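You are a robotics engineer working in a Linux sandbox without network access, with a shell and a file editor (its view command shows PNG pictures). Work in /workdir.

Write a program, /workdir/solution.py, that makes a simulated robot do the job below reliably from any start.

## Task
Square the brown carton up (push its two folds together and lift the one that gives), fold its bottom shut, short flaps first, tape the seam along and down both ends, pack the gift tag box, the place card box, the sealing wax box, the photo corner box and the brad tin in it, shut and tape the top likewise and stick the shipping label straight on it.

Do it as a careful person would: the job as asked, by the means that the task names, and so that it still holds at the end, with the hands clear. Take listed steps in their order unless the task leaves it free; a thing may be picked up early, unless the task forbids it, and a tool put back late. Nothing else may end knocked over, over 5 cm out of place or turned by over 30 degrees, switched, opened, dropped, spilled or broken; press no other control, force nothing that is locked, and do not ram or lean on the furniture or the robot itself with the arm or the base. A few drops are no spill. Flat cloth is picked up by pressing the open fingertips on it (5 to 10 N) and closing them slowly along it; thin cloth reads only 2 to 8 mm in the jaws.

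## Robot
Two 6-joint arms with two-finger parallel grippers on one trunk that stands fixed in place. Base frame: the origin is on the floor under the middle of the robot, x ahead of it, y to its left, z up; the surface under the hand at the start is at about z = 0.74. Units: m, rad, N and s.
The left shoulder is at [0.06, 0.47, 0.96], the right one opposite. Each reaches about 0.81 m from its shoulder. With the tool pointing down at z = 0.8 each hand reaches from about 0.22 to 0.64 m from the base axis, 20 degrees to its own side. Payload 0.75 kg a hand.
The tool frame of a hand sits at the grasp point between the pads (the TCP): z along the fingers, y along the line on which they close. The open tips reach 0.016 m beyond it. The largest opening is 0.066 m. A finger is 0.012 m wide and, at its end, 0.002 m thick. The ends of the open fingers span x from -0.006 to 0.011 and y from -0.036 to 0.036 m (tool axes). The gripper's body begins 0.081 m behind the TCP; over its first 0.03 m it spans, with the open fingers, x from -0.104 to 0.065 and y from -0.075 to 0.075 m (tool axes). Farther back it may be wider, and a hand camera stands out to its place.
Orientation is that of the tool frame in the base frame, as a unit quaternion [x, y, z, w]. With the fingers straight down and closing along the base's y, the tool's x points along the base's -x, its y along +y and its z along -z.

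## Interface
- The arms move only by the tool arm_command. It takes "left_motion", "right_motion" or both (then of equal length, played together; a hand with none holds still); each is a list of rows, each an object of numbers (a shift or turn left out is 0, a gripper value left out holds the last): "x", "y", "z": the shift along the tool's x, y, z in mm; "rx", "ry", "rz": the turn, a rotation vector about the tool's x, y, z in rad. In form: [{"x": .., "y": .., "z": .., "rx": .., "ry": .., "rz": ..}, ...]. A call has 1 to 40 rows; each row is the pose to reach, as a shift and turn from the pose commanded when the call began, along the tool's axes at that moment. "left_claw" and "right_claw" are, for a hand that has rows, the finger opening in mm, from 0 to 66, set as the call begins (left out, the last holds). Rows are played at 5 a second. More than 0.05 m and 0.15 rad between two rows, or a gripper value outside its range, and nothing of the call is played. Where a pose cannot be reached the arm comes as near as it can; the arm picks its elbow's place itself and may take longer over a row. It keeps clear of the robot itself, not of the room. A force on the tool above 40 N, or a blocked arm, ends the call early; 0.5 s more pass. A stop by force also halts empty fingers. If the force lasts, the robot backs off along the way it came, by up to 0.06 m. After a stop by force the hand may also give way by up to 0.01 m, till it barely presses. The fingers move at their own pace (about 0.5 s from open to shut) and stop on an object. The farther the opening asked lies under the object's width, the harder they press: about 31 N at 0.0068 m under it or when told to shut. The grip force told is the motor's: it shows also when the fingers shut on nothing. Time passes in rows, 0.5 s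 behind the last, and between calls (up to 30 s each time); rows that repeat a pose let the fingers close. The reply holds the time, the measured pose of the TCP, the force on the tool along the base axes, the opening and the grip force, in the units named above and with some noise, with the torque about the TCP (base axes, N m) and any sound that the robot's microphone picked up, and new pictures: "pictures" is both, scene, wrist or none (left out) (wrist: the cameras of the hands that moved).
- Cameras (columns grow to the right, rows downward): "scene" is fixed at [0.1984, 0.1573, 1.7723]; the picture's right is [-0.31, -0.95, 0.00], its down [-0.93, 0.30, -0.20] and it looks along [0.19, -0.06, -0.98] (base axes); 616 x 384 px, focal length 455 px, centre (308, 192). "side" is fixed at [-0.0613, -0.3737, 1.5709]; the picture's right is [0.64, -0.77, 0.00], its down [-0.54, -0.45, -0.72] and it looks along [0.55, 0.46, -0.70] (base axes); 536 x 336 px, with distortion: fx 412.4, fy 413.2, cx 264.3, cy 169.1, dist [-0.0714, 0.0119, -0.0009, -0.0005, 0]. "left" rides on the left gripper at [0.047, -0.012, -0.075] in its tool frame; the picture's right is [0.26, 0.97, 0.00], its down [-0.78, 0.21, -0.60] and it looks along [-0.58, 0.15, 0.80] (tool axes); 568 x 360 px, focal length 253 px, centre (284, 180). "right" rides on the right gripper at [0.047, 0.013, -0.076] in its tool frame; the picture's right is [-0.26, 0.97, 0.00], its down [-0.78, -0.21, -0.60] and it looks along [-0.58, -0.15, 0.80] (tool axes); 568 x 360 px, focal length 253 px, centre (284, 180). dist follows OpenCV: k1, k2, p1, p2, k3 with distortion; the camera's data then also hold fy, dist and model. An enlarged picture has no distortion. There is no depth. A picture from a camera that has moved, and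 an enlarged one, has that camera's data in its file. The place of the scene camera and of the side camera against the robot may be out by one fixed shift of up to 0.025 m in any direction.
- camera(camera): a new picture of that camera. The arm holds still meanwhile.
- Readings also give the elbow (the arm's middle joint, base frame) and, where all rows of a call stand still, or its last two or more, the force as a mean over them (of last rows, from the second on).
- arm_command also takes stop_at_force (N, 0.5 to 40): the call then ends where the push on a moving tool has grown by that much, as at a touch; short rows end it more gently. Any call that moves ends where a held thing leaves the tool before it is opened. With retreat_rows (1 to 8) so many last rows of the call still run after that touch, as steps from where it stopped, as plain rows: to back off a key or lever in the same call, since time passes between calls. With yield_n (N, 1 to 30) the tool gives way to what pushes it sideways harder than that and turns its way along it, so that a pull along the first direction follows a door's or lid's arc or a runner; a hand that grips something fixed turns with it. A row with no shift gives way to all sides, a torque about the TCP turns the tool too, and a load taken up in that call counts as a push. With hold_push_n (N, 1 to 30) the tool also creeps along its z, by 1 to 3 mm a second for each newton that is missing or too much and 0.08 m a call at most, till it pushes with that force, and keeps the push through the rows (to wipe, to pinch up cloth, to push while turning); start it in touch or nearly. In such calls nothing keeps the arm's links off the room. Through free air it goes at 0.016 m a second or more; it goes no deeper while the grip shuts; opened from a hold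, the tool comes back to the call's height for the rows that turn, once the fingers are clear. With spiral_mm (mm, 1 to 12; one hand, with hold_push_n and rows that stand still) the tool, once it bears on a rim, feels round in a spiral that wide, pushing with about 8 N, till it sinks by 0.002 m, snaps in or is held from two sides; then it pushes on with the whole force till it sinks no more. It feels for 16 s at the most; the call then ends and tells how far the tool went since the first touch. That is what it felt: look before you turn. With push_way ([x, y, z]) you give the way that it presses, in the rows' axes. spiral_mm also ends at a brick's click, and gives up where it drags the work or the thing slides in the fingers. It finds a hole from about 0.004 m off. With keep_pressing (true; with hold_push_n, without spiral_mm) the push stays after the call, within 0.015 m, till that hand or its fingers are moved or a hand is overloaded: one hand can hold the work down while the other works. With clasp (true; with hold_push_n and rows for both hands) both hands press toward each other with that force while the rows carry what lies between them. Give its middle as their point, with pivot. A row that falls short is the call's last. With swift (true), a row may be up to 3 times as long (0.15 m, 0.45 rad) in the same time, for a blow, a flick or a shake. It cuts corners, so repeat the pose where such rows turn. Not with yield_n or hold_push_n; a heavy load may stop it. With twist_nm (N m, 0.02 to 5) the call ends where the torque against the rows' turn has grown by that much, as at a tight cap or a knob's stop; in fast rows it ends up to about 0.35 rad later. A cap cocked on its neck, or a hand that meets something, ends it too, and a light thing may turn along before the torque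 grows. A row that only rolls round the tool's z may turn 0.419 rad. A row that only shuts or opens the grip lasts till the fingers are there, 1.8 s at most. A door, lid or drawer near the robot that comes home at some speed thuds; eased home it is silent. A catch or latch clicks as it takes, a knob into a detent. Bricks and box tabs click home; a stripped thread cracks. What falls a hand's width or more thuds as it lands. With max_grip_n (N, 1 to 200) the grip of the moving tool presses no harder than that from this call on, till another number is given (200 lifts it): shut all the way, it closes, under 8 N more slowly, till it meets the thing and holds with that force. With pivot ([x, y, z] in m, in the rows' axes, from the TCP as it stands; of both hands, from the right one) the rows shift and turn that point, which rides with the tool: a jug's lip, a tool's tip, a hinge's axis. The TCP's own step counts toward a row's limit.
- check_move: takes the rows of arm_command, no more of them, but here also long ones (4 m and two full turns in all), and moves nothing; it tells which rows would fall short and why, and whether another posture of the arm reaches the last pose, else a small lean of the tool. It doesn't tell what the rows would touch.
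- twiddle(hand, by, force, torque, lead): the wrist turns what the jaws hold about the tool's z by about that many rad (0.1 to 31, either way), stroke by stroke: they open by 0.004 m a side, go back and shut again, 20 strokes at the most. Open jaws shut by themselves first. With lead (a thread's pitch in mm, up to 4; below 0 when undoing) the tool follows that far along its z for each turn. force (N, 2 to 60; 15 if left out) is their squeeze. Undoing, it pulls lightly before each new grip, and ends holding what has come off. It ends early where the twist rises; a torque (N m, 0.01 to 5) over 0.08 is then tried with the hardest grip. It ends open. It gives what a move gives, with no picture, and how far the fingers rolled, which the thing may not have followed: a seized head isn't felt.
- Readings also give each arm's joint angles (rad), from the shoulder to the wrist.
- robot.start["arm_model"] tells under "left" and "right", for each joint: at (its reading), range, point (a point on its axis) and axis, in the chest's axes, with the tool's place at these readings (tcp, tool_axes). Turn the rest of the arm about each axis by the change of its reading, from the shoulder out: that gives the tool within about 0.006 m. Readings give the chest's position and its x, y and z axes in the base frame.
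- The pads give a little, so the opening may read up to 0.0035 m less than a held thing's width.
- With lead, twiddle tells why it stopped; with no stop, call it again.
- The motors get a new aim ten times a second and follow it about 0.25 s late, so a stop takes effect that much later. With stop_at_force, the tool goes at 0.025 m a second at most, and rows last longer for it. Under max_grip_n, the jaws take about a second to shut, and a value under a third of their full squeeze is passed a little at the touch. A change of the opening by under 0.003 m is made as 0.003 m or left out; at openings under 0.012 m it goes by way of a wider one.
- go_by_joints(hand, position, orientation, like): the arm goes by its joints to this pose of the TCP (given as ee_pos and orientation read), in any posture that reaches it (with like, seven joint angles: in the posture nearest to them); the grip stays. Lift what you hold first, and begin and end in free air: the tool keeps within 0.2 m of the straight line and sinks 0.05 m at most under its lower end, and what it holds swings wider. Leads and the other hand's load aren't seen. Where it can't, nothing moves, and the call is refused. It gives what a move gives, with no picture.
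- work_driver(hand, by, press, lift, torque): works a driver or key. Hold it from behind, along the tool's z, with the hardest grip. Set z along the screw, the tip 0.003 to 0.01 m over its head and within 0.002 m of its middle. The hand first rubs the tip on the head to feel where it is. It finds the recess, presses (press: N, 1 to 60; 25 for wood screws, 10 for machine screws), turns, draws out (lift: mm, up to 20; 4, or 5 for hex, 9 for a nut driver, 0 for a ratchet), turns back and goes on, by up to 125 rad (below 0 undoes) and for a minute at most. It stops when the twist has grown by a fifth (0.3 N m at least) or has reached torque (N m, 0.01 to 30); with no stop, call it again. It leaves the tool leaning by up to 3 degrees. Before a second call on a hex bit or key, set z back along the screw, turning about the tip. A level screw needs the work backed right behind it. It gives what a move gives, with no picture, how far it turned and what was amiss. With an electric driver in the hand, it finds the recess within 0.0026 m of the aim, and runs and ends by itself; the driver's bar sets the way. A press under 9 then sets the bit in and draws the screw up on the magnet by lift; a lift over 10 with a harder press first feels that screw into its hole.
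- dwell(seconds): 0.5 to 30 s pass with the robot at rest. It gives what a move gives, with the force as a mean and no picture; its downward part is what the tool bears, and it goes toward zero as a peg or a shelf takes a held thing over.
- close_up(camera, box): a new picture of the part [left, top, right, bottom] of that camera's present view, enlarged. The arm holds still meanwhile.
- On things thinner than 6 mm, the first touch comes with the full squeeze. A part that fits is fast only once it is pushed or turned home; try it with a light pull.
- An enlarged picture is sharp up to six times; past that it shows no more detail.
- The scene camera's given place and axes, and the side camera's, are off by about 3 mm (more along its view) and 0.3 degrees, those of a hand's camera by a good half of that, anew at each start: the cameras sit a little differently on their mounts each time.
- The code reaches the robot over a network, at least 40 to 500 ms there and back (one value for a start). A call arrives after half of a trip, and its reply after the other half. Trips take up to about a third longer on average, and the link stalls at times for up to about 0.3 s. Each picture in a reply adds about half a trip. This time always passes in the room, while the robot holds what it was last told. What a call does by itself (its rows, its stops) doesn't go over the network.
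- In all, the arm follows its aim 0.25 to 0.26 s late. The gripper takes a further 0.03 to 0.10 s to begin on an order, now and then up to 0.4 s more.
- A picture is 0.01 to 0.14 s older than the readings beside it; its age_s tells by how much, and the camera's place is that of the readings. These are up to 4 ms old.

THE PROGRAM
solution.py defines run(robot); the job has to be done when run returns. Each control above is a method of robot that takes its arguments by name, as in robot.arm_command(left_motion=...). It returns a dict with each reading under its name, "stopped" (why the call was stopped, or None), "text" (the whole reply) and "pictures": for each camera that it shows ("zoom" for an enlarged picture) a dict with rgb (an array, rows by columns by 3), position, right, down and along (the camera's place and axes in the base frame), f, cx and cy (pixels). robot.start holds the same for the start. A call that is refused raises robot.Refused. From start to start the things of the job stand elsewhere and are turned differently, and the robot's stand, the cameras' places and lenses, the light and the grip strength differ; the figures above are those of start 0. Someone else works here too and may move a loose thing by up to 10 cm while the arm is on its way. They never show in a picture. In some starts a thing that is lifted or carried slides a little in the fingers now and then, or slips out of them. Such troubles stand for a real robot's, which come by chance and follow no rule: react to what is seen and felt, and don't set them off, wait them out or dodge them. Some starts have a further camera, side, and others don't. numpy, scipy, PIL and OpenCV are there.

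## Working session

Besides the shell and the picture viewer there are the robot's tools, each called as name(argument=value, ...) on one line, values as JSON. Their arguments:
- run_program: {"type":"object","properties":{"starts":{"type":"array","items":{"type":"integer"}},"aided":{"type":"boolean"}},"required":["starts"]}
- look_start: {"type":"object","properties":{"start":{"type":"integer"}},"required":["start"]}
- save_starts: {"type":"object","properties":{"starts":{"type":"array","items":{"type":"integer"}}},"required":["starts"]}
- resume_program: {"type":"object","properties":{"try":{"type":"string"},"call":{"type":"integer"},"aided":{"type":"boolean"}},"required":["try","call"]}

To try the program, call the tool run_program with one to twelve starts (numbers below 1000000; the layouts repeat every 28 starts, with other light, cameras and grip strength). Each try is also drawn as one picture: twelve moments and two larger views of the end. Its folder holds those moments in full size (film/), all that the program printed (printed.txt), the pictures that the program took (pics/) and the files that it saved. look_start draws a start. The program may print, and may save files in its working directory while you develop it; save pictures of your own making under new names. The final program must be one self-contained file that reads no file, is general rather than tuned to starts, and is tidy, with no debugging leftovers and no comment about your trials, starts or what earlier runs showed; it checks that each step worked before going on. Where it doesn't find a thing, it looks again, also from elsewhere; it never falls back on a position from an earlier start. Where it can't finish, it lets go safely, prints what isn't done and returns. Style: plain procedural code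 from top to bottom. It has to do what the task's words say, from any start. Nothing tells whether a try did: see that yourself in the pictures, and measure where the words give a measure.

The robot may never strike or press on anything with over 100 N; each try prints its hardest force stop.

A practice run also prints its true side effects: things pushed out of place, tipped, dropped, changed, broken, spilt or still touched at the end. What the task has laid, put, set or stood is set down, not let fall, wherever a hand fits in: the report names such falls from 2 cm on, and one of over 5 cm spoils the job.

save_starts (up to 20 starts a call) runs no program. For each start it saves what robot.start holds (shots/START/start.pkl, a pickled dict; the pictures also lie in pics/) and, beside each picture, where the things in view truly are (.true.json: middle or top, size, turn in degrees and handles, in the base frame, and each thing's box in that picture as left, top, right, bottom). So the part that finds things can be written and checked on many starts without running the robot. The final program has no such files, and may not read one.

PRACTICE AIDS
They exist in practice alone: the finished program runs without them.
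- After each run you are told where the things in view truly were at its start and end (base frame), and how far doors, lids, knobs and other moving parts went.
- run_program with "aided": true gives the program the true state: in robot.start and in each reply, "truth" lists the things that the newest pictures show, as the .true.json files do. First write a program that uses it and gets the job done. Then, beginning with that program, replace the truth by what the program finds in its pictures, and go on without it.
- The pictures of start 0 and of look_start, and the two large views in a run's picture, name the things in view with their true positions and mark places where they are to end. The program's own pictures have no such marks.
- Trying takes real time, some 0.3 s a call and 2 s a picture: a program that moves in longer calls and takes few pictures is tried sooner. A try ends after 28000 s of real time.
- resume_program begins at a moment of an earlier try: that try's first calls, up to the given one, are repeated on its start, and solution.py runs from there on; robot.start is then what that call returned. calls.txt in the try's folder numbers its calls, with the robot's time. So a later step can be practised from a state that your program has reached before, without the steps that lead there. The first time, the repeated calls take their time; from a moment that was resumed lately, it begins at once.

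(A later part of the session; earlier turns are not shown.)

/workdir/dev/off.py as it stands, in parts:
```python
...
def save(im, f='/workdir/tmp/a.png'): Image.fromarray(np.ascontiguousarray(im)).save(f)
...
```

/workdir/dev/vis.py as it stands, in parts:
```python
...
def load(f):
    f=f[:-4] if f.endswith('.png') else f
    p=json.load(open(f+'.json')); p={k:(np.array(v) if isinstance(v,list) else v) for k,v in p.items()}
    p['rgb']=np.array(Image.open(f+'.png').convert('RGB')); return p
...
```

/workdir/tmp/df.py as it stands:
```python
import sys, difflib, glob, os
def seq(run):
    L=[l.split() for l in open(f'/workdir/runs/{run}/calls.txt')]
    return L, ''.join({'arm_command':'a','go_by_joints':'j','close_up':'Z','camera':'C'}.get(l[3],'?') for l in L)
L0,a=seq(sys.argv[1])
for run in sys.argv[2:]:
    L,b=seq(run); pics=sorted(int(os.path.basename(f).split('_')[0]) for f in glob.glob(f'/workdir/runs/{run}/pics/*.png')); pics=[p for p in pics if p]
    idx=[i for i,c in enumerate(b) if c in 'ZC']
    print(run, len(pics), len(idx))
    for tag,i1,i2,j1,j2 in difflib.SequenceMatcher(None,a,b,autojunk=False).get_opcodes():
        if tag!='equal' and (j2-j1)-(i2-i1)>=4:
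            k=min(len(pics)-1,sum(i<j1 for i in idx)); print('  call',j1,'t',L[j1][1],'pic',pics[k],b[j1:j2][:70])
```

View /workdir/tmp/a.png

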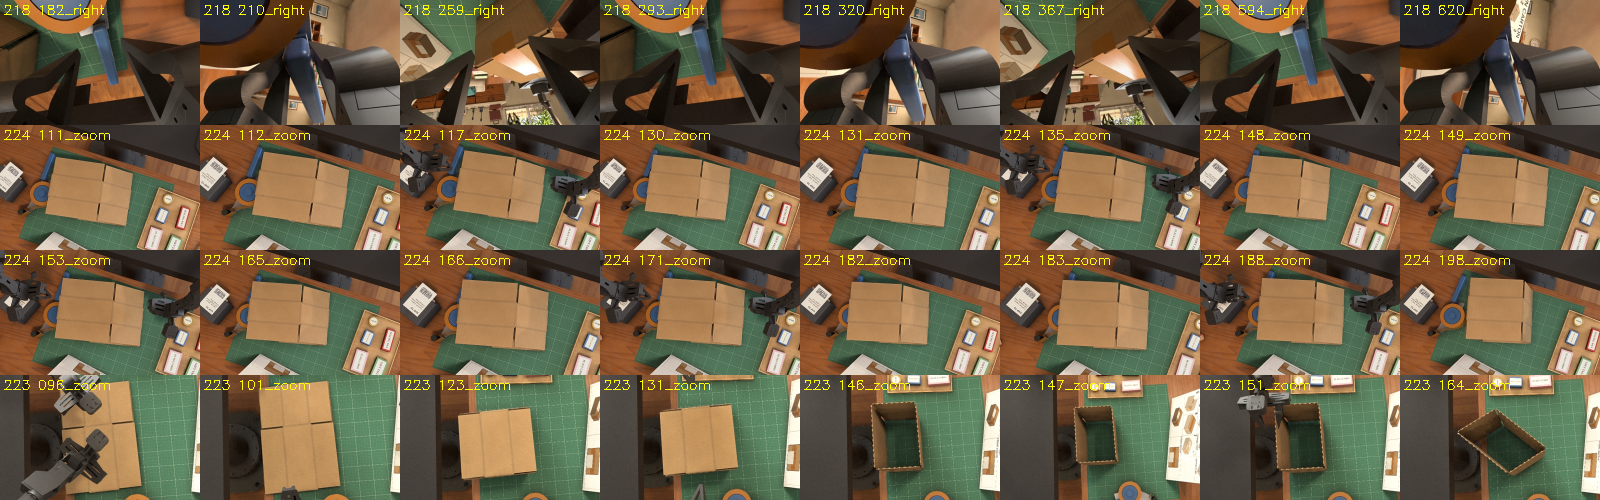

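```bash
cd /workdir && python3 - <<'E'
import glob, os, json, cv2, numpy as np
from PIL import Image
fs=sorted(glob.glob('runs/187_start218/pics/*.png'), key=lambda f: int(os.path.basename(f).split('_')[0])); a=[]
for k,f in enumerate(fs):
    if f.endswith('right.png') and k>20 and 'zoom' in fs[k-1] and 'zoom' in fs[k-2]:
        j=json.load(open(f[:-3]+'json'))
        if j['position'][1]>-0.3 and j['position'][2]<1.12: a.append(f)
ims=[]
for f in a[8:]:
    im=cv2.resize(np.array(Image.open(f).convert('RGB')),(260,165),interpolation=cv2.INTER_AREA); cv2.putText(im,os.path.basename(f)[:-4],(3,14),0,0.45,(255,255,0),1); ims.append(im)
Image.fromarray(np.hstack(ims)).save('tmp/b.png')
E
cp -r src src_bak_187; cmp solution.py runs/187_start217/solution.py && echo same
```

```text
same
```

View /workdir/tmp/b.png

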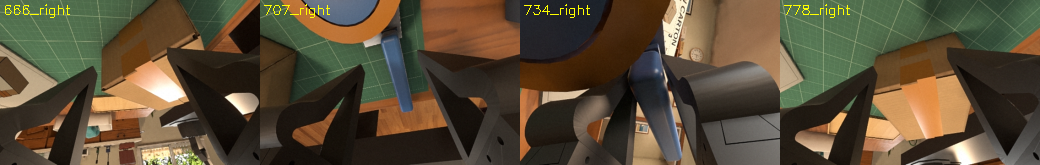

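run_program(starts=[229,230,231,232,233,234,236,237,238,240,241,242], aided=false)

```text
start 229: the program ran to its end; ended at 1648 s after 1085 calls; force stops 0; side effects: none; picture: runs/188_start229/film.png
truly, at the start (base frame, m): brown carton middle [0.43, 0.09, 0.742], turned -90.0 degrees; gift tag box middle [0.52, 0.39, 0.759], turned -93.0 degrees; brown carton inside top [0.388, 0.09, 0.818], turned -90.0 degrees; place card box middle [0.52, 0.3, 0.76], turned -87.0 degrees; sealing wax box middle [0.385, 0.39, 0.757], turned -87.0 degrees; photo corner box middle [0.41, 0.3, 0.758], turned -93.0 degrees; brad tin middle [0.33, 0.3, 0.756], turned -90.0 degrees; shipping label middle [0.414, -0.425, 0.815], turned -90.0 degrees; order tray middle [0.435, 0.345, 0.745], turned -90.0 degrees; brown carton back bottom flap middle [0.344, -0.06, 0.751], turned to 0.0 degrees (shut 90.0, open 0.0); brown carton front bottom flap middle [0.344, 0.09, 0.742], turned to 0.0 degrees (shut 90.0, open 0.0); brown carton back wall middle [0.43, -0.06, 0.751], turned to 178.0 degrees (shut 90.0, open 0.0); brown carton left bottom flap middle [0.348, 0.125, 0.748], turned to 0.0 degrees (shut 90.0, open 0.0); brown carton left wall middle [0.43, 0.125, 0.748], turned to 2.0 degrees (shut 90.0, open 0.0); brown carton back top flap middle [0.517, -0.06, 0.751], turned to 0.0 degrees (shut 90.0, open 0.0); teal t-shirt middle [0.631, 0.573, 0.776], its own corners (two of the hem, then the upper outer ends) [[0.635, 0.494, 0.745], [0.627, 0.566, 0.745], [0.729, 0.622, 0.745], [0.554, 0.518, 0.745]], the middle of its top edge [0.654, 0.657, 0.749], 20% lying open
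truly, at the end (base frame, m): brown carton middle [0.399, 0.136, 0.79], turned -22.0 degrees; gift tag box middle [0.327, 0.061, 0.762], turned 159.0 degrees; brown carton inside top [0.37, 0.065, 0.748], turned -22.0 degrees; place card box middle [0.394, 0.044, 0.761], turned 158.0 degrees; sealing wax box middle [0.371, 0.055, 0.786], turned 159.0 degrees; photo corner box middle [0.374, 0.085, 0.81], turned 156.0 degrees; brad tin middle [0.347, 0.039, 0.807], turned 159.0 degrees; shipping label middle [0.362, 0.051, 0.84], turned -111.0 degrees; label feeder middle [0.44, -0.425, 0.777], turned -90.0 degrees
truly, parts that move: brown carton back bottom flap turns from 90 (shut) to 0 (open) degrees: 0 at the start, -1.5 to 90.7 on the way, 90 at the end; brown carton front bottom flap turns from 90 (shut) to 0 (open) degrees: 0 at the start, -1.4 to 90.7 on the way, 90 at the end; brown carton back wall turns from 90 (shut) to 0 (open) degrees: 178 at the start, 55.2 to 178 on the way, 90.3 at the end; brown carton left bottom flap turns from 90 (shut) to 0 (open) degrees: 0 at the start, 0 to 161.4 on the way, 89.7 at the end; brown carton left wall turns from 90 (shut) to 0 (open) degrees: 2 at the start, 2 to 124.8 on the way, 89.7 at the end; brown carton back top flap turns from 90 (shut) to 0 (open) degrees: 0 at the start, -1.2 to 90.6 on the way, 90.5 at the end; brown carton front top flap turns from 90 (shut) to 0 (open) degrees: 0 at the start, 0 to 90.6 on the way, 90.4 at the end; brown carton left top flap turns from 90 (shut) to 0 (open) degrees: 0 at the start, 0 to 140.3 on the way, 92 at the end

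start 230: the program ran to its end; ended at 1436 s after 861 calls; force stops 0; side effects: none; picture: runs/188_start230/film.png
truly, at the start (base frame, m): brown carton middle [0.428, 0.015, 0.742], turned -76.0 degrees; gift tag box middle [0.578, 0.325, 0.759], turned -93.0 degrees; brown carton inside top [0.387, 0.005, 0.818], turned -76.0 degrees; place card box middle [0.578, 0.235, 0.76], turned -87.0 degrees; sealing wax box middle [0.443, 0.326, 0.757], turned -87.0 degrees; photo corner box middle [0.468, 0.236, 0.758], turned -93.0 degrees; brad tin middle [0.388, 0.236, 0.756], turned -90.0 degrees; shipping label middle [0.439, -0.502, 0.815], turned -94.0 degrees; order tray middle [0.493, 0.281, 0.745], turned -90.0 degrees; brown carton front bottom flap middle [0.344, -0.005, 0.742], turned to 0.0 degrees (shut 90.0, open 0.0); brown carton back bottom flap middle [0.38, -0.151, 0.751], turned to 0.0 degrees (shut 90.0, open 0.0); brown carton left bottom flap middle [0.339, 0.03, 0.748], turned to 0.0 degrees (shut 90.0, open 0.0); brown carton back wall middle [0.463, -0.131, 0.751], turned to 178.0 degrees (shut 90.0, open 0.0); brown carton left wall middle [0.419, 0.049, 0.748], turned to 2.0 degrees (shut 90.0, open 0.0); brown carton left top flap middle [0.5, 0.069, 0.748], turned to 0.0 degrees (shut 90.0, open 0.0); brown carton front top flap middle [0.512, 0.036, 0.742], turned to 0.0 degrees (shut 90.0, open 0.0)
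truly, at the end (base frame, m): gift tag box middle [0.352, -0.002, 0.761], turned 161.0 degrees; brown carton inside top [0.384, 0.005, 0.748], turned -21.0 degrees; place card box middle [0.408, -0.014, 0.761], turned 161.0 degrees; photo corner box middle [0.393, 0.028, 0.811], turned 162.0 degrees; brad tin middle [0.37, -0.021, 0.809], turned 160.0 degrees; shipping label middle [0.38, -0.012, 0.84], turned -112.0 degrees; label feeder middle [0.465, -0.503, 0.777], turned -94.0 degrees
truly, parts that move: brown carton front bottom flap turns from 90 (shut) to 0 (open) degrees: 0 at the start, -1.3 to 90.5 on the way, 90 at the end; brown carton back bottom flap turns from 90 (shut) to 0 (open) degrees: 0 at the start, -1.4 to 90.5 on the way, 90 at the end; brown carton left bottom flap turns from 90 (shut) to 0 (open) degrees: 0 at the start, 0 to 164.4 on the way, 89.7 at the end; brown carton back wall turns from 90 (shut) to 0 (open) degrees: 178 at the start, 55.8 to 178 on the way, 92.6 at the end; brown carton left wall turns from 90 (shut) to 0 (open) degrees: 2 at the start, 2 to 124.2 on the way, 87.4 at the end; brown carton left top flap turns from 90 (shut) to 0 (open) degrees: 0 at the start, 0 to 160.1 on the way, 92.9 at the end; brown carton front top flap turns from 90 (shut) to 0 (open) degrees: 0 at the start, -0.3 to 90.4 on the way, 90.4 at the end; brown carton back top flap turns from 90 (shut) to 0 (open) degrees: 0 at the start, 0 to 90.5 on the way, 90.4 at the end

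start 231: the program ran to its end; ended at 1521 s after 916 calls; force stops 0; side effects: none; picture: runs/188_start231/film.png
truly, at the start (base frame, m): brown carton middle [0.423, 0.044, 0.742], turned -101.0 degrees; gift tag box middle [0.475, 0.331, 0.759], turned -93.0 degrees; brown carton inside top [0.381, 0.052, 0.818], turned -101.0 degrees; place card box middle [0.475, 0.241, 0.76], turned -87.0 degrees; sealing wax box middle [0.34, 0.331, 0.757], turned -87.0 degrees; photo corner box middle [0.365, 0.241, 0.758], turned -93.0 degrees; brad tin middle [0.285, 0.242, 0.756], turned -90.0 degrees; shipping label middle [0.36, -0.463, 0.815], turned -125.0 degrees; order tray middle [0.39, 0.286, 0.745], turned -90.0 degrees; brown carton back bottom flap middle [0.31, -0.087, 0.751], turned to 0.0 degrees (shut 90.0, open 0.0); brown carton back wall middle [0.394, -0.103, 0.751], turned to 178.0 degrees (shut 90.0, open 0.0); brown carton front bottom flap middle [0.338, 0.06, 0.742], turned to 0.0 degrees (shut 90.0, open 0.0); brown carton left bottom flap middle [0.348, 0.094, 0.748], turned to 0.0 degrees (shut 90.0, open 0.0); brown carton left wall middle [0.429, 0.078, 0.748], turned to 2.0 degrees (shut 90.0, open 0.0); brown carton back top flap middle [0.479, -0.12, 0.751], turned to 0.0 degrees (shut 90.0, open 0.0); brown carton front top flap middle [0.507, 0.027, 0.742], turned to 0.0 degrees (shut 90.0, open 0.0)
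truly, at the end (base frame, m): brown carton middle [0.389, 0.062, 0.79], turned -20.0 degrees; gift tag box middle [0.334, -0.015, 0.76], turned 162.0 degrees; brown carton inside top [0.363, -0.011, 0.748], turned -20.0 degrees; place card box middle [0.389, -0.032, 0.761], turned 163.0 degrees; sealing wax box middle [0.363, -0.017, 0.786], turned 163.0 degrees; photo corner box middle [0.372, 0.008, 0.811], turned 162.0 degrees; brad tin middle [0.35, -0.043, 0.809], turned 161.0 degrees; shipping label middle [0.362, -0.03, 0.84], turned -111.0 degrees; label feeder middle [0.381, -0.478, 0.777], turned -125.0 degrees
truly, parts that move: brown carton back bottom flap turns from 90 (shut) to 0 (open) degrees: 0 at the start, -1.4 to 90.5 on the way, 90 at the end; brown carton back wall turns from 90 (shut) to 0 (open) degrees: 178 at the start, 55.7 to 178 on the way, 92.6 at the end; brown carton front bottom flap turns from 90 (shut) to 0 (open) degrees: 0 at the start, -1.4 to 90.5 on the way, 90 at the end; brown carton left bottom flap turns from 90 (shut) to 0 (open) degrees: 0 at the start, 0 to 161.2 on the way, 89.7 at the end; brown carton left wall turns from 90 (shut) to 0 (open) degrees: 2 at the start, 2 to 124.3 on the way, 87.4 at the end; brown carton back top flap turns from 90 (shut) to 0 (open) degrees: 0 at the start, -0.1 to 90.4 on the way, 90.4 at the end; brown carton front top flap turns from 90 (shut) to 0 (open) degrees: 0 at the start, -0.2 to 90.5 on the way, 90.4 at the end; brown carton left top flap turns from 90 (shut) to 0 (open) degrees: 0 at the start, 0 to 160.3 on the way, 94.3 at the end

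start 232: the program ran to its end; ended at 1471 s after 895 calls; force stops 0; side effects: none; picture: runs/188_start232/film.png
truly, at the start (base frame, m): gift tag box middle [0.57, 0.49, 0.759], turned -93.0 degrees; brown carton inside top [0.438, 0.19, 0.818], turned -90.0 degrees; place card box middle [0.57, 0.4, 0.76], turned -87.0 degrees; sealing wax box middle [0.435, 0.49, 0.757], turned -87.0 degrees; photo corner box middle [0.46, 0.4, 0.758], turned -93.0 degrees; brad tin middle [0.38, 0.4, 0.756], turned -90.0 degrees; shipping label middle [0.464, -0.325, 0.815], turned -90.0 degrees; brown carton back bottom flap middle [0.394, 0.04, 0.751], turned to 0.0 degrees (shut 90.0, open 0.0); brown carton back wall middle [0.48, 0.04, 0.751], turned to 178.0 degrees (shut 90.0, open 0.0); brown carton front bottom flap middle [0.394, 0.19, 0.742], turned to 0.0 degrees (shut 90.0, open 0.0); order tray middle [0.485, 0.445, 0.745], turned -90.0 degrees; brown carton left bottom flap middle [0.398, 0.225, 0.748], turned to 0.0 degrees (shut 90.0, open 0.0); brown carton left wall middle [0.48, 0.225, 0.748], turned to 2.0 degrees (shut 90.0, open 0.0); brown carton back top flap middle [0.567, 0.04, 0.751], turned to 0.0 degrees (shut 90.0, open 0.0); blue tape gun middle [0.496, -0.165, 0.769], turned 0.0 degrees; brown carton front top flap middle [0.567, 0.19, 0.742], turned to 0.0 degrees (shut 90.0, open 0.0)
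truly, at the end (base frame, m): brown carton middle [0.402, 0.143, 0.79], turned -22.0 degrees; gift tag box middle [0.336, 0.079, 0.762], turned 161.0 degrees; brown carton inside top [0.374, 0.072, 0.748], turned -22.0 degrees; place card box middle [0.4, 0.064, 0.761], turned 159.0 degrees; sealing wax box middle [0.376, 0.065, 0.786], turned 160.0 degrees; photo corner box middle [0.379, 0.092, 0.81], turned 160.0 degrees; brad tin middle [0.358, 0.043, 0.808], turned 160.0 degrees; shipping label middle [0.367, 0.057, 0.84], turned -112.0 degrees; order tray middle [0.485, 0.445, 0.745], turned -90.0 degrees
truly, parts that move: brown carton back bottom flap turns from 90 (shut) to 0 (open) degrees: 0 at the start, -1.5 to 90.6 on the way, 90 at the end; brown carton back wall turns from 90 (shut) to 0 (open) degrees: 178 at the start, 56.3 to 178 on the way, 91.3 at the end; brown carton front bottom flap turns from 90 (shut) to 0 (open) degrees: 0 at the start, -1.4 to 90.5 on the way, 90 at the end; brown carton left bottom flap turns from 90 (shut) to 0 (open) degrees: 0 at the start, 0 to 172 on the way, 89.7 at the end; brown carton left wall turns from 90 (shut) to 0 (open) degrees: 2 at the start, 2 to 123.7 on the way, 88.7 at the end; brown carton back top flap turns from 90 (shut) to 0 (open) degrees: 0 at the start, -1.5 to 90.6 on the way, 90.5 at the end; brown carton front top flap turns from 90 (shut) to 0 (open) degrees: 0 at the start, 0 to 90.5 on the way, 90.4 at the end; brown carton left top flap turns from 90 (shut) to 0 (open) degrees: 0 at the start, 0 to 140.3 on the way, 91.8 at the end

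start 233: the program ran to its end; ended at 1447 s after 870 calls; force stops 0; side effects: none; picture: runs/188_start233/film.png
truly, at the start (base frame, m): brown carton middle [0.45, 0.024, 0.742], turned -93.0 degrees; gift tag box middle [0.578, 0.337, 0.759], turned -92.0 degrees; brown carton inside top [0.408, 0.027, 0.818], turned -93.0 degrees; place card box middle [0.579, 0.247, 0.76], turned -86.0 degrees; sealing wax box middle [0.443, 0.334, 0.757], turned -86.0 degrees; photo corner box middle [0.469, 0.245, 0.758], turned -92.0 degrees; brad tin middle [0.389, 0.243, 0.756], turned -89.0 degrees; shipping label middle [0.456, -0.488, 0.815], turned -110.0 degrees; order tray middle [0.493, 0.29, 0.745], turned -89.0 degrees; brown carton back bottom flap middle [0.356, -0.12, 0.751], turned to 0.0 degrees (shut 90.0, open 0.0); brown carton back wall middle [0.442, -0.125, 0.751], turned to 178.0 degrees (shut 90.0, open 0.0); brown carton front bottom flap middle [0.364, 0.029, 0.742], turned to 0.0 degrees (shut 90.0, open 0.0); brown carton left bottom flap middle [0.37, 0.064, 0.748], turned to 0.0 degrees (shut 90.0, open 0.0); brown carton left wall middle [0.452, 0.06, 0.748], turned to 2.0 degrees (shut 90.0, open 0.0); brown carton back top flap middle [0.528, -0.13, 0.751], turned to 0.0 degrees (shut 90.0, open 0.0); brown carton front top flap middle [0.536, 0.02, 0.742], turned to 0.0 degrees (shut 90.0, open 0.0)
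truly, at the end (base frame, m): brown carton middle [0.407, 0.071, 0.79], turned -20.0 degrees; gift tag box middle [0.349, -0.006, 0.761], turned 160.0 degrees; brown carton inside top [0.381, -0.001, 0.748], turned -20.0 degrees; place card box middle [0.404, -0.022, 0.761], turned 162.0 degrees; photo corner box middle [0.387, 0.017, 0.811], turned 162.0 degrees; brad tin middle [0.367, -0.033, 0.809], turned 163.0 degrees; shipping label middle [0.376, -0.015, 0.84], turned -110.0 degrees; label feeder middle [0.481, -0.497, 0.777], turned -110.0 degrees
truly, parts that move: brown carton back bottom flap turns from 90 (shut) to 0 (open) degrees: 0 at the start, -1.5 to 90.6 on the way, 90 at the end; brown carton back wall turns from 90 (shut) to 0 (open) degrees: 178 at the start, 56.7 to 178 on the way, 92.6 at the end; brown carton front bottom flap turns from 90 (shut) to 0 (open) degrees: 0 at the start, -1.4 to 90.5 on the way, 90 at the end; brown carton left bottom flap turns from 90 (shut) to 0 (open) degrees: 0 at the start, 0 to 172 on the way, 89.7 at the end; brown carton left wall turns from 90 (shut) to 0 (open) degrees: 2 at the start, 2 to 123.3 on the way, 87.4 at the end; brown carton back top flap turns from 90 (shut) to 0 (open) degrees: 0 at the start, 0 to 90.4 on the way, 90.4 at the end; brown carton front top flap turns from 90 (shut) to 0 (open) degrees: 0 at the start, -0.2 to 90.4 on the way, 90.4 at the end; brown carton left top flap turns from 90 (shut) to 0 (open) degrees: 0 at the start, 0 to 163.6 on the way, 91.7 at the end

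start 234: the program ran to its end; ended at 1415 s after 911 calls; force stops 0; side effects: none; picture: runs/188_start234/film.png
truly, at the start (base frame, m): brown carton middle [0.494, 0.116, 0.742], turned -87.0 degrees; gift tag box middle [0.609, 0.429, 0.759], turned -90.0 degrees; brown carton inside top [0.452, 0.114, 0.818], turned -87.0 degrees; place card box middle [0.615, 0.339, 0.76], turned -84.0 degrees; sealing wax box middle [0.475, 0.421, 0.757], turned -84.0 degrees; photo corner box middle [0.505, 0.333, 0.758], turned -90.0 degrees; brad tin middle [0.425, 0.328, 0.756], turned -87.0 degrees; shipping label middle [0.566, -0.38, 0.815], turned -105.0 degrees; brown carton back bottom flap middle [0.415, -0.038, 0.751], turned to 0.0 degrees (shut 90.0, open 0.0); brown carton left bottom flap middle [0.411, 0.147, 0.748], turned to 0.0 degrees (shut 90.0, open 0.0); order tray middle [0.527, 0.379, 0.745], turned -87.0 degrees; brown carton front bottom flap middle [0.408, 0.112, 0.742], turned to 0.0 degrees (shut 90.0, open 0.0); brown carton back wall middle [0.501, -0.034, 0.751], turned to 178.0 degrees (shut 90.0, open 0.0); brown carton left wall middle [0.493, 0.151, 0.748], turned to 2.0 degrees (shut 90.0, open 0.0); brown carton left top flap middle [0.575, 0.155, 0.748], turned to 0.0 degrees (shut 90.0, open 0.0); brown carton back top flap middle [0.587, -0.03, 0.751], turned to 0.0 degrees (shut 90.0, open 0.0)
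truly, at the end (base frame, m): brown carton middle [0.427, 0.125, 0.79], turned -22.0 degrees; gift tag box middle [0.365, 0.049, 0.761], turned 161.0 degrees; place card box middle [0.425, 0.031, 0.761], turned 161.0 degrees; sealing wax box middle [0.405, 0.048, 0.786], turned 161.0 degrees; photo corner box middle [0.411, 0.074, 0.811], turned 159.0 degrees; brad tin middle [0.362, 0.025, 0.797], turned 107.0 degrees; shipping label middle [0.397, 0.038, 0.84], turned -112.0 degrees
truly, parts that move: brown carton back bottom flap turns from 90 (shut) to 0 (open) degrees: 0 at the start, -1.4 to 90.8 on the way, 90 at the end; brown carton left bottom flap turns from 90 (shut) to 0 (open) degrees: 0 at the start, 0 to 161.9 on the way, 89.7 at the end; brown carton front bottom flap turns from 90 (shut) to 0 (open) degrees: 0 at the start, -1.4 to 90.7 on the way, 90 at the end; brown carton back wall turns from 90 (shut) to 0 (open) degrees: 178 at the start, 56.2 to 178 on the way, 92.6 at the end; brown carton left wall turns from 90 (shut) to 0 (open) degrees: 2 at the start, 2 to 123.8 on the way, 87.4 at the end; brown carton left top flap turns from 90 (shut) to 0 (open) degrees: 0 at the start, 0 to 162.5 on the way, 93.9 at the end; brown carton back top flap turns from 90 (shut) to 0 (open) degrees: 0 at the start, -0.3 to 90.4 on the way, 90.4 at the end; brown carton front top flap turns from 90 (shut) to 0 (open) degrees: 0 at the start, -3.4 to 90.4 on the way, 90.4 at the end

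start 236: the program ran to its end; ended at 1473 s after 876 calls; force stops 0; side effects: none; picture: runs/188_start236/film.png
truly, at the start (base frame, m): brown carton middle [0.443, 0.088, 0.742], turned -105.0 degrees; gift tag box middle [0.519, 0.372, 0.759], turned -93.0 degrees; brown carton inside top [0.403, 0.099, 0.818], turned -105.0 degrees; place card box middle [0.519, 0.282, 0.76], turned -87.0 degrees; sealing wax box middle [0.384, 0.373, 0.757], turned -87.0 degrees; photo corner box middle [0.409, 0.283, 0.758], turned -93.0 degrees; brad tin middle [0.329, 0.283, 0.756], turned -90.0 degrees; shipping label middle [0.341, -0.435, 0.815], turned -102.0 degrees; brown carton back bottom flap middle [0.32, -0.033, 0.751], turned to 0.0 degrees (shut 90.0, open 0.0); brown carton back wall middle [0.404, -0.056, 0.751], turned to 178.0 degrees (shut 90.0, open 0.0); brown carton front bottom flap middle [0.36, 0.111, 0.742], turned to 0.0 degrees (shut 90.0, open 0.0); brown carton right wall middle [0.394, -0.09, 0.744], turned to 2.0 degrees (shut 90.0, open 0.0); brown carton left bottom flap middle [0.373, 0.144, 0.748], turned to 0.0 degrees (shut 90.0, open 0.0); brown carton left wall middle [0.452, 0.122, 0.748], turned to 2.0 degrees (shut 90.0, open 0.0); brown carton back top flap middle [0.487, -0.079, 0.751], turned to 0.0 degrees (shut 90.0, open 0.0); brown carton front top flap middle [0.526, 0.065, 0.742], turned to 0.0 degrees (shut 90.0, open 0.0)
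truly, at the end (base frame, m): brown carton middle [0.392, 0.107, 0.79], turned -21.0 degrees; gift tag box middle [0.334, 0.03, 0.76], turned 161.0 degrees; brown carton inside top [0.364, 0.035, 0.748], turned -21.0 degrees; place card box middle [0.39, 0.013, 0.761], turned 161.0 degrees; sealing wax box middle [0.365, 0.028, 0.786], turned 161.0 degrees; photo corner box middle [0.364, 0.053, 0.811], turned 160.0 degrees; brad tin middle [0.351, 0.001, 0.809], turned 160.0 degrees; shipping label middle [0.361, 0.017, 0.84], turned -111.0 degrees; label feeder middle [0.366, -0.441, 0.777], turned -102.0 degrees
truly, parts that move: brown carton back bottom flap turns from 90 (shut) to 0 (open) degrees: 0 at the start, -1.5 to 90.6 on the way, 90 at the end; brown carton back wall turns from 90 (shut) to 0 (open) degrees: 178 at the start, 58 to 178 on the way, 92.6 at the end; brown carton front bottom flap turns from 90 (shut) to 0 (open) degrees: 0 at the start, -1.3 to 90.5 on the way, 90 at the end; brown carton right wall turns from 90 (shut) to 0 (open) degrees: 2 at the start, 2 to 122 on the way, 87.4 at the end; brown carton left bottom flap turns from 90 (shut) to 0 (open) degrees: 0 at the start, 0 to 167.3 on the way, 89.7 at the end; brown carton left wall turns from 90 (shut) to 0 (open) degrees: 2 at the start, 2 to 122 on the way, 87.4 at the end; brown carton back top flap turns from 90 (shut) to 0 (open) degrees: 0 at the start, -1.4 to 90.5 on the way, 90.4 at the end; brown carton front top flap turns from 90 (shut) to 0 (open) degrees: 0 at the start, -0.4 to 90.5 on the way, 90.5 at the end

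start 237: the program ran to its end; ended at 1418 s after 907 calls; force stops 0; side effects: none; picture: runs/188_start237/film.png
truly, at the start (base frame, m): brown carton middle [0.48, 0.09, 0.742], turned -90.0 degrees; gift tag box middle [0.57, 0.39, 0.759], turned -93.0 degrees; brown carton inside top [0.438, 0.09, 0.818], turned -90.0 degrees; place card box middle [0.57, 0.3, 0.76], turned -87.0 degrees; sealing wax box middle [0.435, 0.39, 0.757], turned -87.0 degrees; photo corner box middle [0.46, 0.3, 0.758], turned -93.0 degrees; brad tin middle [0.38, 0.3, 0.756], turned -90.0 degrees; shipping label middle [0.464, -0.425, 0.815], turned -90.0 degrees; order tray middle [0.485, 0.345, 0.745], turned -90.0 degrees; brown carton back bottom flap middle [0.394, -0.06, 0.751], turned to 0.0 degrees (shut 90.0, open 0.0); brown carton right bottom flap middle [0.398, -0.095, 0.744], turned to -0.0 degrees (shut 90.0, open 0.0); brown carton front bottom flap middle [0.394, 0.09, 0.742], turned to 0.0 degrees (shut 90.0, open 0.0); brown carton left bottom flap middle [0.398, 0.125, 0.748], turned to 0.0 degrees (shut 90.0, open 0.0); brown carton back wall middle [0.481, -0.06, 0.751], turned to 178.0 degrees (shut 90.0, open 0.0); brown carton right wall middle [0.481, -0.095, 0.744], turned to 2.0 degrees (shut 90.0, open 0.0); teal t-shirt middle [0.68, 0.573, 0.776], its own corners (two of the hem, then the upper outer ends) [[0.685, 0.494, 0.745], [0.677, 0.566, 0.745], [0.779, 0.623, 0.745], [0.604, 0.518, 0.745]], the middle of its top edge [0.703, 0.657, 0.749], 20% lying open
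truly, at the end (base frame, m): gift tag box middle [0.353, 0.058, 0.76], turned 163.0 degrees; brown carton inside top [0.382, 0.062, 0.748], turned -19.0 degrees; place card box middle [0.409, 0.046, 0.761], turned 163.0 degrees; sealing wax box middle [0.384, 0.06, 0.786], turned 163.0 degrees; photo corner box middle [0.388, 0.084, 0.811], turned 164.0 degrees; brad tin middle [0.368, 0.035, 0.809], turned 164.0 degrees; shipping label middle [0.38, 0.046, 0.84], turned -109.0 degrees; label feeder middle [0.49, -0.425, 0.777], turned -90.0 degrees
truly, parts that move: brown carton back bottom flap turns from 90 (shut) to 0 (open) degrees: 0 at the start, -1.4 to 90.6 on the way, 90 at the end; brown carton right bottom flap turns from 90 (shut) to 0 (open) degrees: -0 at the start, -0 to 169.4 on the way, 89.7 at the end; brown carton front bottom flap turns from 90 (shut) to 0 (open) degrees: 0 at the start, -1.3 to 90.5 on the way, 90 at the end; brown carton left bottom flap turns from 90 (shut) to 0 (open) degrees: 0 at the start, 0 to 172 on the way, 89.7 at the end; brown carton back wall turns from 90 (shut) to 0 (open) degrees: 178 at the start, 54.7 to 178 on the way, 92.6 at the end; brown carton right wall turns from 90 (shut) to 0 (open) degrees: 2 at the start, 2 to 125.3 on the way, 87.4 at the end; brown carton left wall turns from 90 (shut) to 0 (open) degrees: 2 at the start, 2 to 125.3 on the way, 87.4 at the end; brown carton back top flap turns from 90 (shut) to 0 (open) degrees: 0 at the start, -1.5 to 90.5 on the way, 90.4 at the end

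start 238: the program ran to its end; ended at 1388 s after 883 calls; force stops 1, the hardest at 40 N; side effects: none; picture: runs/188_start238/film.png
truly, at the start (base frame, m): brown carton middle [0.465, 0.162, 0.742], turned -83.0 degrees; gift tag box middle [0.52, 0.44, 0.759], turned -93.0 degrees; brown carton inside top [0.424, 0.157, 0.818], turned -83.0 degrees; place card box middle [0.52, 0.35, 0.76], turned -87.0 degrees; sealing wax box middle [0.385, 0.44, 0.757], turned -87.0 degrees; photo corner box middle [0.41, 0.35, 0.758], turned -93.0 degrees; brad tin middle [0.33, 0.35, 0.756], turned -90.0 degrees; shipping label middle [0.448, -0.367, 0.815], turned -113.0 degrees; brown carton back bottom flap middle [0.399, 0.003, 0.751], turned to 0.0 degrees (shut 90.0, open 0.0); brown carton back wall middle [0.484, 0.014, 0.751], turned to 178.0 degrees (shut 90.0, open 0.0); brown carton front bottom flap middle [0.38, 0.152, 0.742], turned to 0.0 degrees (shut 90.0, open 0.0); blue tape gun middle [0.418, -0.193, 0.769], turned -6.0 degrees; brown carton left bottom flap middle [0.379, 0.187, 0.748], turned to 0.0 degrees (shut 90.0, open 0.0); brown carton back top flap middle [0.57, 0.025, 0.751], turned to 0.0 degrees (shut 90.0, open 0.0); order tray middle [0.435, 0.395, 0.745], turned -90.0 degrees; brown carton left wall middle [0.461, 0.197, 0.748], turned to 2.0 degrees (shut 90.0, open 0.0)
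truly, at the end (base frame, m): brown carton middle [0.388, 0.132, 0.79], turned -20.0 degrees; gift tag box middle [0.331, 0.055, 0.761], turned 161.0 degrees; brown carton inside top [0.362, 0.06, 0.748], turned -20.0 degrees; place card box middle [0.386, 0.036, 0.761], turned 161.0 degrees; sealing wax box middle [0.363, 0.053, 0.786], turned 163.0 degrees; photo corner box middle [0.367, 0.079, 0.811], turned 163.0 degrees; brad tin middle [0.348, 0.028, 0.809], turned 163.0 degrees; shipping label middle [0.365, 0.04, 0.84], turned -111.0 degrees; order tray middle [0.435, 0.395, 0.745], turned -90.0 degrees; teal t-shirt middle [0.631, 0.623, 0.776], its own corners (two of the hem, then the upper outer ends) [[0.635, 0.544, 0.745], [0.627, 0.616, 0.745], [0.729, 0.672, 0.745], [0.554, 0.568, 0.745]], the middle of its top edge [0.654, 0.707, 0.749], 20% lying open
truly, parts that move: brown carton back bottom flap turns from 90 (shut) to 0 (open) degrees: 0 at the start, -1.5 to 90.5 on the way, 90 at the end; brown carton back wall turns from 90 (shut) to 0 (open) degrees: 178 at the start, 53.5 to 178 on the way, 92.6 at the end; brown carton front bottom flap turns from 90 (shut) to 0 (open) degrees: 0 at the start, -1.4 to 90.4 on the way, 90 at the end; brown carton left bottom flap turns from 90 (shut) to 0 (open) degrees: 0 at the start, 0 to 164.6 on the way, 89.7 at the end; brown carton back top flap turns from 90 (shut) to 0 (open) degrees: 0 at the start, -0.1 to 90.5 on the way, 90.4 at the end; brown carton left wall turns from 90 (shut) to 0 (open) degrees: 2 at the start, 2 to 126.5 on the way, 87.4 at the end; brown carton front top flap turns from 90 (shut) to 0 (open) degrees: 0 at the start, -1 to 90.5 on the way, 90.5 at the end; brown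 carton left top flap turns from 90 (shut) to 0 (open) degrees: 0 at the start, 0 to 165.6 on the way, 96.3 at the end

start 240: the program ran to its end; ended at 1311 s after 843 calls; force stops 0; side effects: none; picture: runs/188_start240/film.png
truly, at the start (base frame, m): brown carton middle [0.471, 0.147, 0.742], turned -109.0 degrees; gift tag box middle [0.514, 0.437, 0.759], turned -91.0 degrees; brown carton inside top [0.431, 0.16, 0.818], turned -109.0 degrees; place card box middle [0.517, 0.347, 0.76], turned -85.0 degrees; sealing wax box middle [0.379, 0.432, 0.757], turned -85.0 degrees; photo corner box middle [0.407, 0.343, 0.758], turned -91.0 degrees; brad tin middle [0.327, 0.34, 0.756], turned -88.0 degrees; shipping label middle [0.396, -0.366, 0.815], turned -87.0 degrees; brown carton back bottom flap middle [0.341, 0.032, 0.751], turned to 0.0 degrees (shut 90.0, open 0.0); brown carton back wall middle [0.423, 0.005, 0.751], turned to 178.0 degrees (shut 90.0, open 0.0); order tray middle [0.431, 0.389, 0.745], turned -88.0 degrees; brown carton back top flap middle [0.504, -0.023, 0.751], turned to 0.0 degrees (shut 90.0, open 0.0); blue tape gun middle [0.408, -0.209, 0.769], turned 6.0 degrees; brown carton front bottom flap middle [0.389, 0.174, 0.742], turned to 0.0 degrees (shut 90.0, open 0.0); brown carton left bottom flap middle [0.404, 0.206, 0.748], turned to 0.0 degrees (shut 90.0, open 0.0); brown carton left wall middle [0.482, 0.18, 0.748], turned to 2.0 degrees (shut 90.0, open 0.0)
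truly, at the end (base frame, m): brown carton middle [0.383, 0.142, 0.79], turned -21.0 degrees; gift tag box middle [0.325, 0.067, 0.761], turned 160.0 degrees; brown carton inside top [0.356, 0.071, 0.748], turned -21.0 degrees; place card box middle [0.379, 0.048, 0.761], turned 161.0 degrees; photo corner box middle [0.361, 0.091, 0.811], turned 162.0 degrees; brad tin middle [0.341, 0.04, 0.809], turned 164.0 degrees; shipping label middle [0.354, 0.052, 0.84], turned -111.0 degrees
truly, parts that move: brown carton back bottom flap turns from 90 (shut) to 0 (open) degrees: 0 at the start, -1.5 to 90.6 on the way, 90 at the end; brown carton back wall turns from 90 (shut) to 0 (open) degrees: 178 at the start, 53.5 to 178 on the way, 92.6 at the end; brown carton back top flap turns from 90 (shut) to 0 (open) degrees: 0 at the start, 0 to 90.4 on the way, 90.3 at the end; brown carton front bottom flap turns from 90 (shut) to 0 (open) degrees: 0 at the start, -1.4 to 90.4 on the way, 90 at the end; brown carton left bottom flap turns from 90 (shut) to 0 (open) degrees: 0 at the start, -0.1 to 172 on the way, 89.7 at the end; brown carton left wall turns from 90 (shut) to 0 (open) degrees: 2 at the start, 2 to 126.5 on the way, 87.4 at the end; brown carton front top flap turns from 90 (shut) to 0 (open) degrees: 0 at the start, -0.4 to 90.4 on the way, 90.4 at the end; brown carton left top flap turns from 90 (shut) to 0 (open) degrees: 0 at the start, -0.1 to 165.1 on the way, 94.5 at the end

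start 241: the program ran to its end; ended at 1351 s after 842 calls; force stops 0; side effects: none; picture: runs/188_start241/film.png
truly, at the start (base frame, m): gift tag box middle [0.566, 0.382, 0.759], turned -91.0 degrees; brown carton inside top [0.451, 0.074, 0.818], turned -121.0 degrees; place card box middle [0.569, 0.292, 0.76], turned -85.0 degrees; sealing wax box middle [0.431, 0.377, 0.757], turned -85.0 degrees; photo corner box middle [0.459, 0.288, 0.758], turned -91.0 degrees; brad tin middle [0.379, 0.285, 0.756], turned -88.0 degrees; shipping label middle [0.474, -0.436, 0.815], turned -90.0 degrees; brown carton back bottom flap middle [0.336, -0.032, 0.751], turned to 0.0 degrees (shut 90.0, open 0.0); brown carton back wall middle [0.41, -0.077, 0.751], turned to 178.0 degrees (shut 90.0, open 0.0); brown carton back top flap middle [0.484, -0.121, 0.751], turned to 0.0 degrees (shut 90.0, open 0.0); brown carton front bottom flap middle [0.413, 0.096, 0.742], turned to 0.0 degrees (shut 90.0, open 0.0); brown carton left bottom flap middle [0.434, 0.124, 0.748], turned to 0.0 degrees (shut 90.0, open 0.0); brown carton left wall middle [0.505, 0.082, 0.748], turned to 2.0 degrees (shut 90.0, open 0.0); brown carton front top flap middle [0.561, 0.007, 0.742], turned to 0.0 degrees (shut 90.0, open 0.0); blue tape gun middle [0.52, -0.252, 0.769], turned 15.0 degrees
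truly, at the end (base frame, m): brown carton middle [0.416, 0.122, 0.79], turned -22.0 degrees; gift tag box middle [0.356, 0.05, 0.761], turned 157.0 degrees; brown carton inside top [0.387, 0.051, 0.748], turned -22.0 degrees; place card box middle [0.413, 0.029, 0.761], turned 161.0 degrees; photo corner box middle [0.395, 0.072, 0.81], turned 160.0 degrees; brad tin middle [0.37, 0.024, 0.808], turned 168.0 degrees; shipping label middle [0.381, 0.037, 0.84], turned -111.0 degrees; label feeder middle [0.5, -0.436, 0.777], turned -90.0 degrees
truly, parts that move: brown carton back bottom flap turns from 90 (shut) to 0 (open) degrees: 0 at the start, -1.4 to 90.6 on the way, 90 at the end; brown carton back wall turns from 90 (shut) to 0 (open) degrees: 178 at the start, 57.1 to 178 on the way, 92.6 at the end; brown carton back top flap turns from 90 (shut) to 0 (open) degrees: 0 at the start, -1.5 to 90.5 on the way, 90.4 at the end; brown carton front bottom flap turns from 90 (shut) to 0 (open) degrees: 0 at the start, -1.4 to 90.5 on the way, 90 at the end; brown carton left bottom flap turns from 90 (shut) to 0 (open) degrees: 0 at the start, 0 to 162.4 on the way, 89.7 at the end; brown carton left wall turns from 90 (shut) to 0 (open) degrees: 2 at the start, 2 to 122.9 on the way, 87.4 at the end; brown carton front top flap turns from 90 (shut) to 0 (open) degrees: 0 at the start, -0.6 to 90.5 on the way, 90.5 at the end; brown carton left top flap turns from 90 (shut) to 0 (open) degrees: 0 at the start, -0.1 to 168 on the way, 97.5 at the end

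start 242: the program ran to its end; ended at 1240 s after 829 calls; force stops 0; side effects: none; picture: runs/188_start242/film.png
truly, at the start (base frame, m): brown carton middle [0.419, 0.068, 0.742], turned -113.0 degrees; gift tag box middle [0.343, 0.289, 0.759], turned 85.0 degrees; brown carton inside top [0.38, 0.085, 0.818], turned -113.0 degrees; place card box middle [0.347, 0.379, 0.76], turned 91.0 degrees; sealing wax box middle [0.478, 0.284, 0.757], turned 91.0 degrees; photo corner box middle [0.457, 0.375, 0.758], turned 85.0 degrees; brad tin middle [0.537, 0.372, 0.756], turned 88.0 degrees; shipping label middle [0.39, -0.417, 0.815], turned -109.0 degrees; brown carton back bottom flap middle [0.281, -0.037, 0.751], turned to 0.0 degrees (shut 90.0, open 0.0); brown carton back wall middle [0.361, -0.07, 0.751], turned to 178.0 degrees (shut 90.0, open 0.0); brown carton front bottom flap middle [0.339, 0.102, 0.742], turned to 0.0 degrees (shut 90.0, open 0.0); order tray middle [0.43, 0.331, 0.745], turned 88.0 degrees; brown carton left bottom flap middle [0.356, 0.133, 0.748], turned to 0.0 degrees (shut 90.0, open 0.0); brown carton back top flap middle [0.441, -0.103, 0.751], turned to 0.0 degrees (shut 90.0, open 0.0); brown carton left wall middle [0.432, 0.101, 0.748], turned to 2.0 degrees (shut 90.0, open 0.0); brown carton front top flap middle [0.498, 0.035, 0.742], turned to 0.0 degrees (shut 90.0, open 0.0)
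truly, at the end (base frame, m): gift tag box middle [0.325, 0.062, 0.761], turned -19.0 degrees; brown carton inside top [0.359, 0.066, 0.748], turned -22.0 degrees; place card box middle [0.386, 0.047, 0.761], turned -20.0 degrees; sealing wax box middle [0.363, 0.065, 0.786], turned -19.0 degrees; photo corner box middle [0.365, 0.085, 0.811], turned -18.0 degrees; brad tin middle [0.345, 0.036, 0.809], turned -21.0 degrees; shipping label middle [0.351, 0.05, 0.84], turned -112.0 degrees; label feeder middle [0.414, -0.426, 0.777], turned -109.0 degrees
truly, parts that move: brown carton back bottom flap turns from 90 (shut) to 0 (open) degrees: 0 at the start, -1.5 to 90.7 on the way, 90 at the end; brown carton back wall turns from 90 (shut) to 0 (open) degrees: 178 at the start, 55.5 to 178 on the way, 92.6 at the end; brown carton front bottom flap turns from 90 (shut) to 0 (open) degrees: 0 at the start, -1.4 to 90.7 on the way, 90 at the end; brown carton left bottom flap turns from 90 (shut) to 0 (open) degrees: 0 at the start, 0 to 158.8 on the way, 89.7 at the end; brown carton back top flap turns from 90 (shut) to 0 (open) degrees: 0 at the start, -0.2 to 90.4 on the way, 90.4 at the end; brown carton left wall turns from 90 (shut) to 0 (open) degrees: 2 at the start, 2 to 124.5 on the way, 87.4 at the end; brown carton front top flap turns from 90 (shut) to 0 (open) degrees: 0 at the start, -0.2 to 90.4 on the way, 90.3 at the end; brown carton left top flap turns from 90 (shut) to 0 (open) degrees: 0 at the start, 0 to 157.5 on the way, 90.7 at the end
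```

```bash
cd /workdir; for d in runs/188_*; do [ -s $d/printed.txt ] && echo "$d: $(cat $d/printed.txt)"; done; python3 tmp/df.py 188_start240 188_start229 188_start232 188_start234 188_start238 2>&1 | cut -c1-130; python3 - <<'E'
import glob, os, json, cv2, numpy as np
from PIL import Image
num=lambda f:int(os.path.basename(f).split('_')[0])
rows=[]
for run in ('188_start229','188_start232','188_start234'):
    fs=sorted(glob.glob(f'/workdir/runs/{run}/pics/*.png'), key=num)
    left=[num(f) for f in fs if f.endswith('left.png') and num(f)>300]
    print(run,left,len(fs),num(fs[-1]))
E
```

```text
188_start229 294 294
  call 108 t 185.9 pic 138 jjaZ
  call 260 t 420.4 pic 302 CaaaaaaaCZaCZjC
  call 509 t 813.8 pic 565 ajZZjaCjZjaCaaaajZZjaCjZjaCaaaaaaajZZjaCjZjaCaaaajZZjaCjZjaCaaaajZZjaC
188_start232 217 217
  call 210 t 358.6 pic 250 jCZa
  call 358 t 601.0 pic 407 jCZa
  call 374 t 623.8 pic 422 ZjjaZaaaZjjjjjjjaZaaaaaaaajjjjZjjjjaZaaaaaaajjjjZZZjaCaaaaaaZjjZjaaaaa
  call 810 t 1349.0 pic 874 aZaaaZjjj
188_start234 218 218
  call 225 t 352.5 pic 265 aZaaaZjjjjaZaaaZjjaZaaaZjjaZaaaZjjaZaaaZjjjjaZaaaZjjjjjjaZaaaZjjjjjjaZ
188_start238 211 211
  call 50 t 70.4 pic 62 ZjjaZaaaaaZjjaZaaaaaZ
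  call 125 t 203.8 pic 163 aaaajj
  call 475 t 764.9 pic 533 aaajZZjaCaaaZjjZjaaaajZZjaCZjZZjaCjZjaCaaaZjjZjaaaa
  call 581 t 939.0 pic 638 ZZZjjaCaaaaajaajj
  call 815 t 1303.4 pic 890 jjjj
188_start229 [475, 496, 518, 537, 559, 569, 575, 585, 590, 604, 609, 619, 624, 634, 640, 653, 658, 665, 670, 678, 683, 696, 701, 708, 713, 721, 726, 733, 738, 745, 750, 757, 763, 776, 781, 788, 793] 298 1152
188_start232 [478, 503, 526, 538, 544, 564, 585] 221 958
188_start234 [517, 542, 563, 582, 592, 598, 621] 222 975
```

```bash
cd /workdir && python3 - <<'E'
import glob, os, json, cv2, numpy as np
from PIL import Image
num=lambda f:int(os.path.basename(f).split('_')[0])
w,h=200,125
def ld(f):
    im=cv2.resize(np.array(Image.open(f).convert('RGB')),(w,h),interpolation=cv2.INTER_AREA); cv2.putText(im,f.split('start')[1][:3]+' '+os.path.basename(f)[:-4],(3,14),0,0.45,(255,255,0),1); return im
def files(run,lo,hi): return [f for f in sorted(glob.glob(f'/workdir/runs/{run}/pics/*.png'), key=num) if lo<=num(f)<=hi]
a=files('188_start229',470,610); a=[f for f in a if 'scene' not in f][:32]
b=files('188_start229',775,830)[:16]
ims=[ld(f) for f in a+b]
while len(ims)%8: ims.append(np.zeros((h,w,3),np.uint8))
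Image.fromarray(np.vstack([np.hstack(ims[i:i+8]) for i in range(0,len(ims),8)])).save('tmp/a.png')
a=files('188_start232',474,610)[:32]; b=files('188_start234',605,665)[:16]
ims=[ld(f) for f in a]
while len(ims)%8: ims.append(np.zeros((h,w,3),np.uint8))
ims+=[ld(f) for f in b]
while len(ims)%8: ims.append(np.zeros((h,w,3),np.uint8))
Image.fromarray(np.vstack([np.hstack(ims[i:i+8]) for i in range(0,len(ims),8)])).save('tmp/b.png')
E
grep -n -A22 "^def still_in_view" src/*.py | cut -d- -f2- | cut -c1-190
```

```text
src/p4_seeing.py:253:def still_in_view(name, hand):
254-    """From over a thing, see whether it has stayed where it was: with the hand's camera or, in doubt, the scene camera."""
255-    before = SPOT[name]
256-    for look in (lambda: take(hand), lambda: look_at(around(before, 0.1), 0)):
257-        spot, match = find(name, look(), before)
258-        along, across, _ = np.abs(apply(inverse(placed(before)), np.r_[spot[:2], 0]))
259-        if match > 0 and along < 0.012 and across < 0.005 and abs(spot[2] - before[2]) < 8:
260-            return True
261-    return False
262-
263-
264-def find_leaflet():
265-    """Keep clear of the leaflet that stands on the far side of the mat: all that is white there."""
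266-    mat = STATE['mat']
267-    picture = CAMERA['scene']['whole']
268-    spots = corners(mat[0] + np.arange(0.05, 0.3, 0.005), mat[1] + np.arange(-0.24, 0.24, 0.005), (TABLE,))
269-    white = spots[sample(picture, ndimage.minimum_filter(share(picture, 'white'), 3), spots) > 0.5]
270-    if len(white) < 50:
271-        return
272-    near, turn = max((np.percentile((white[:, :2] - mat) @ heading(t)[:2], 0.5), t) for t in range(-30, 31, 3))
273-    BLOCKS['leaflet'] = [part_of((*mat, turn), near + 0.1 + 0.3 * rise, 0, 0.1, 0.22, TABLE + rise + 0.09) for rise in (0, 0.09, 0.18)]
274-
275-
```

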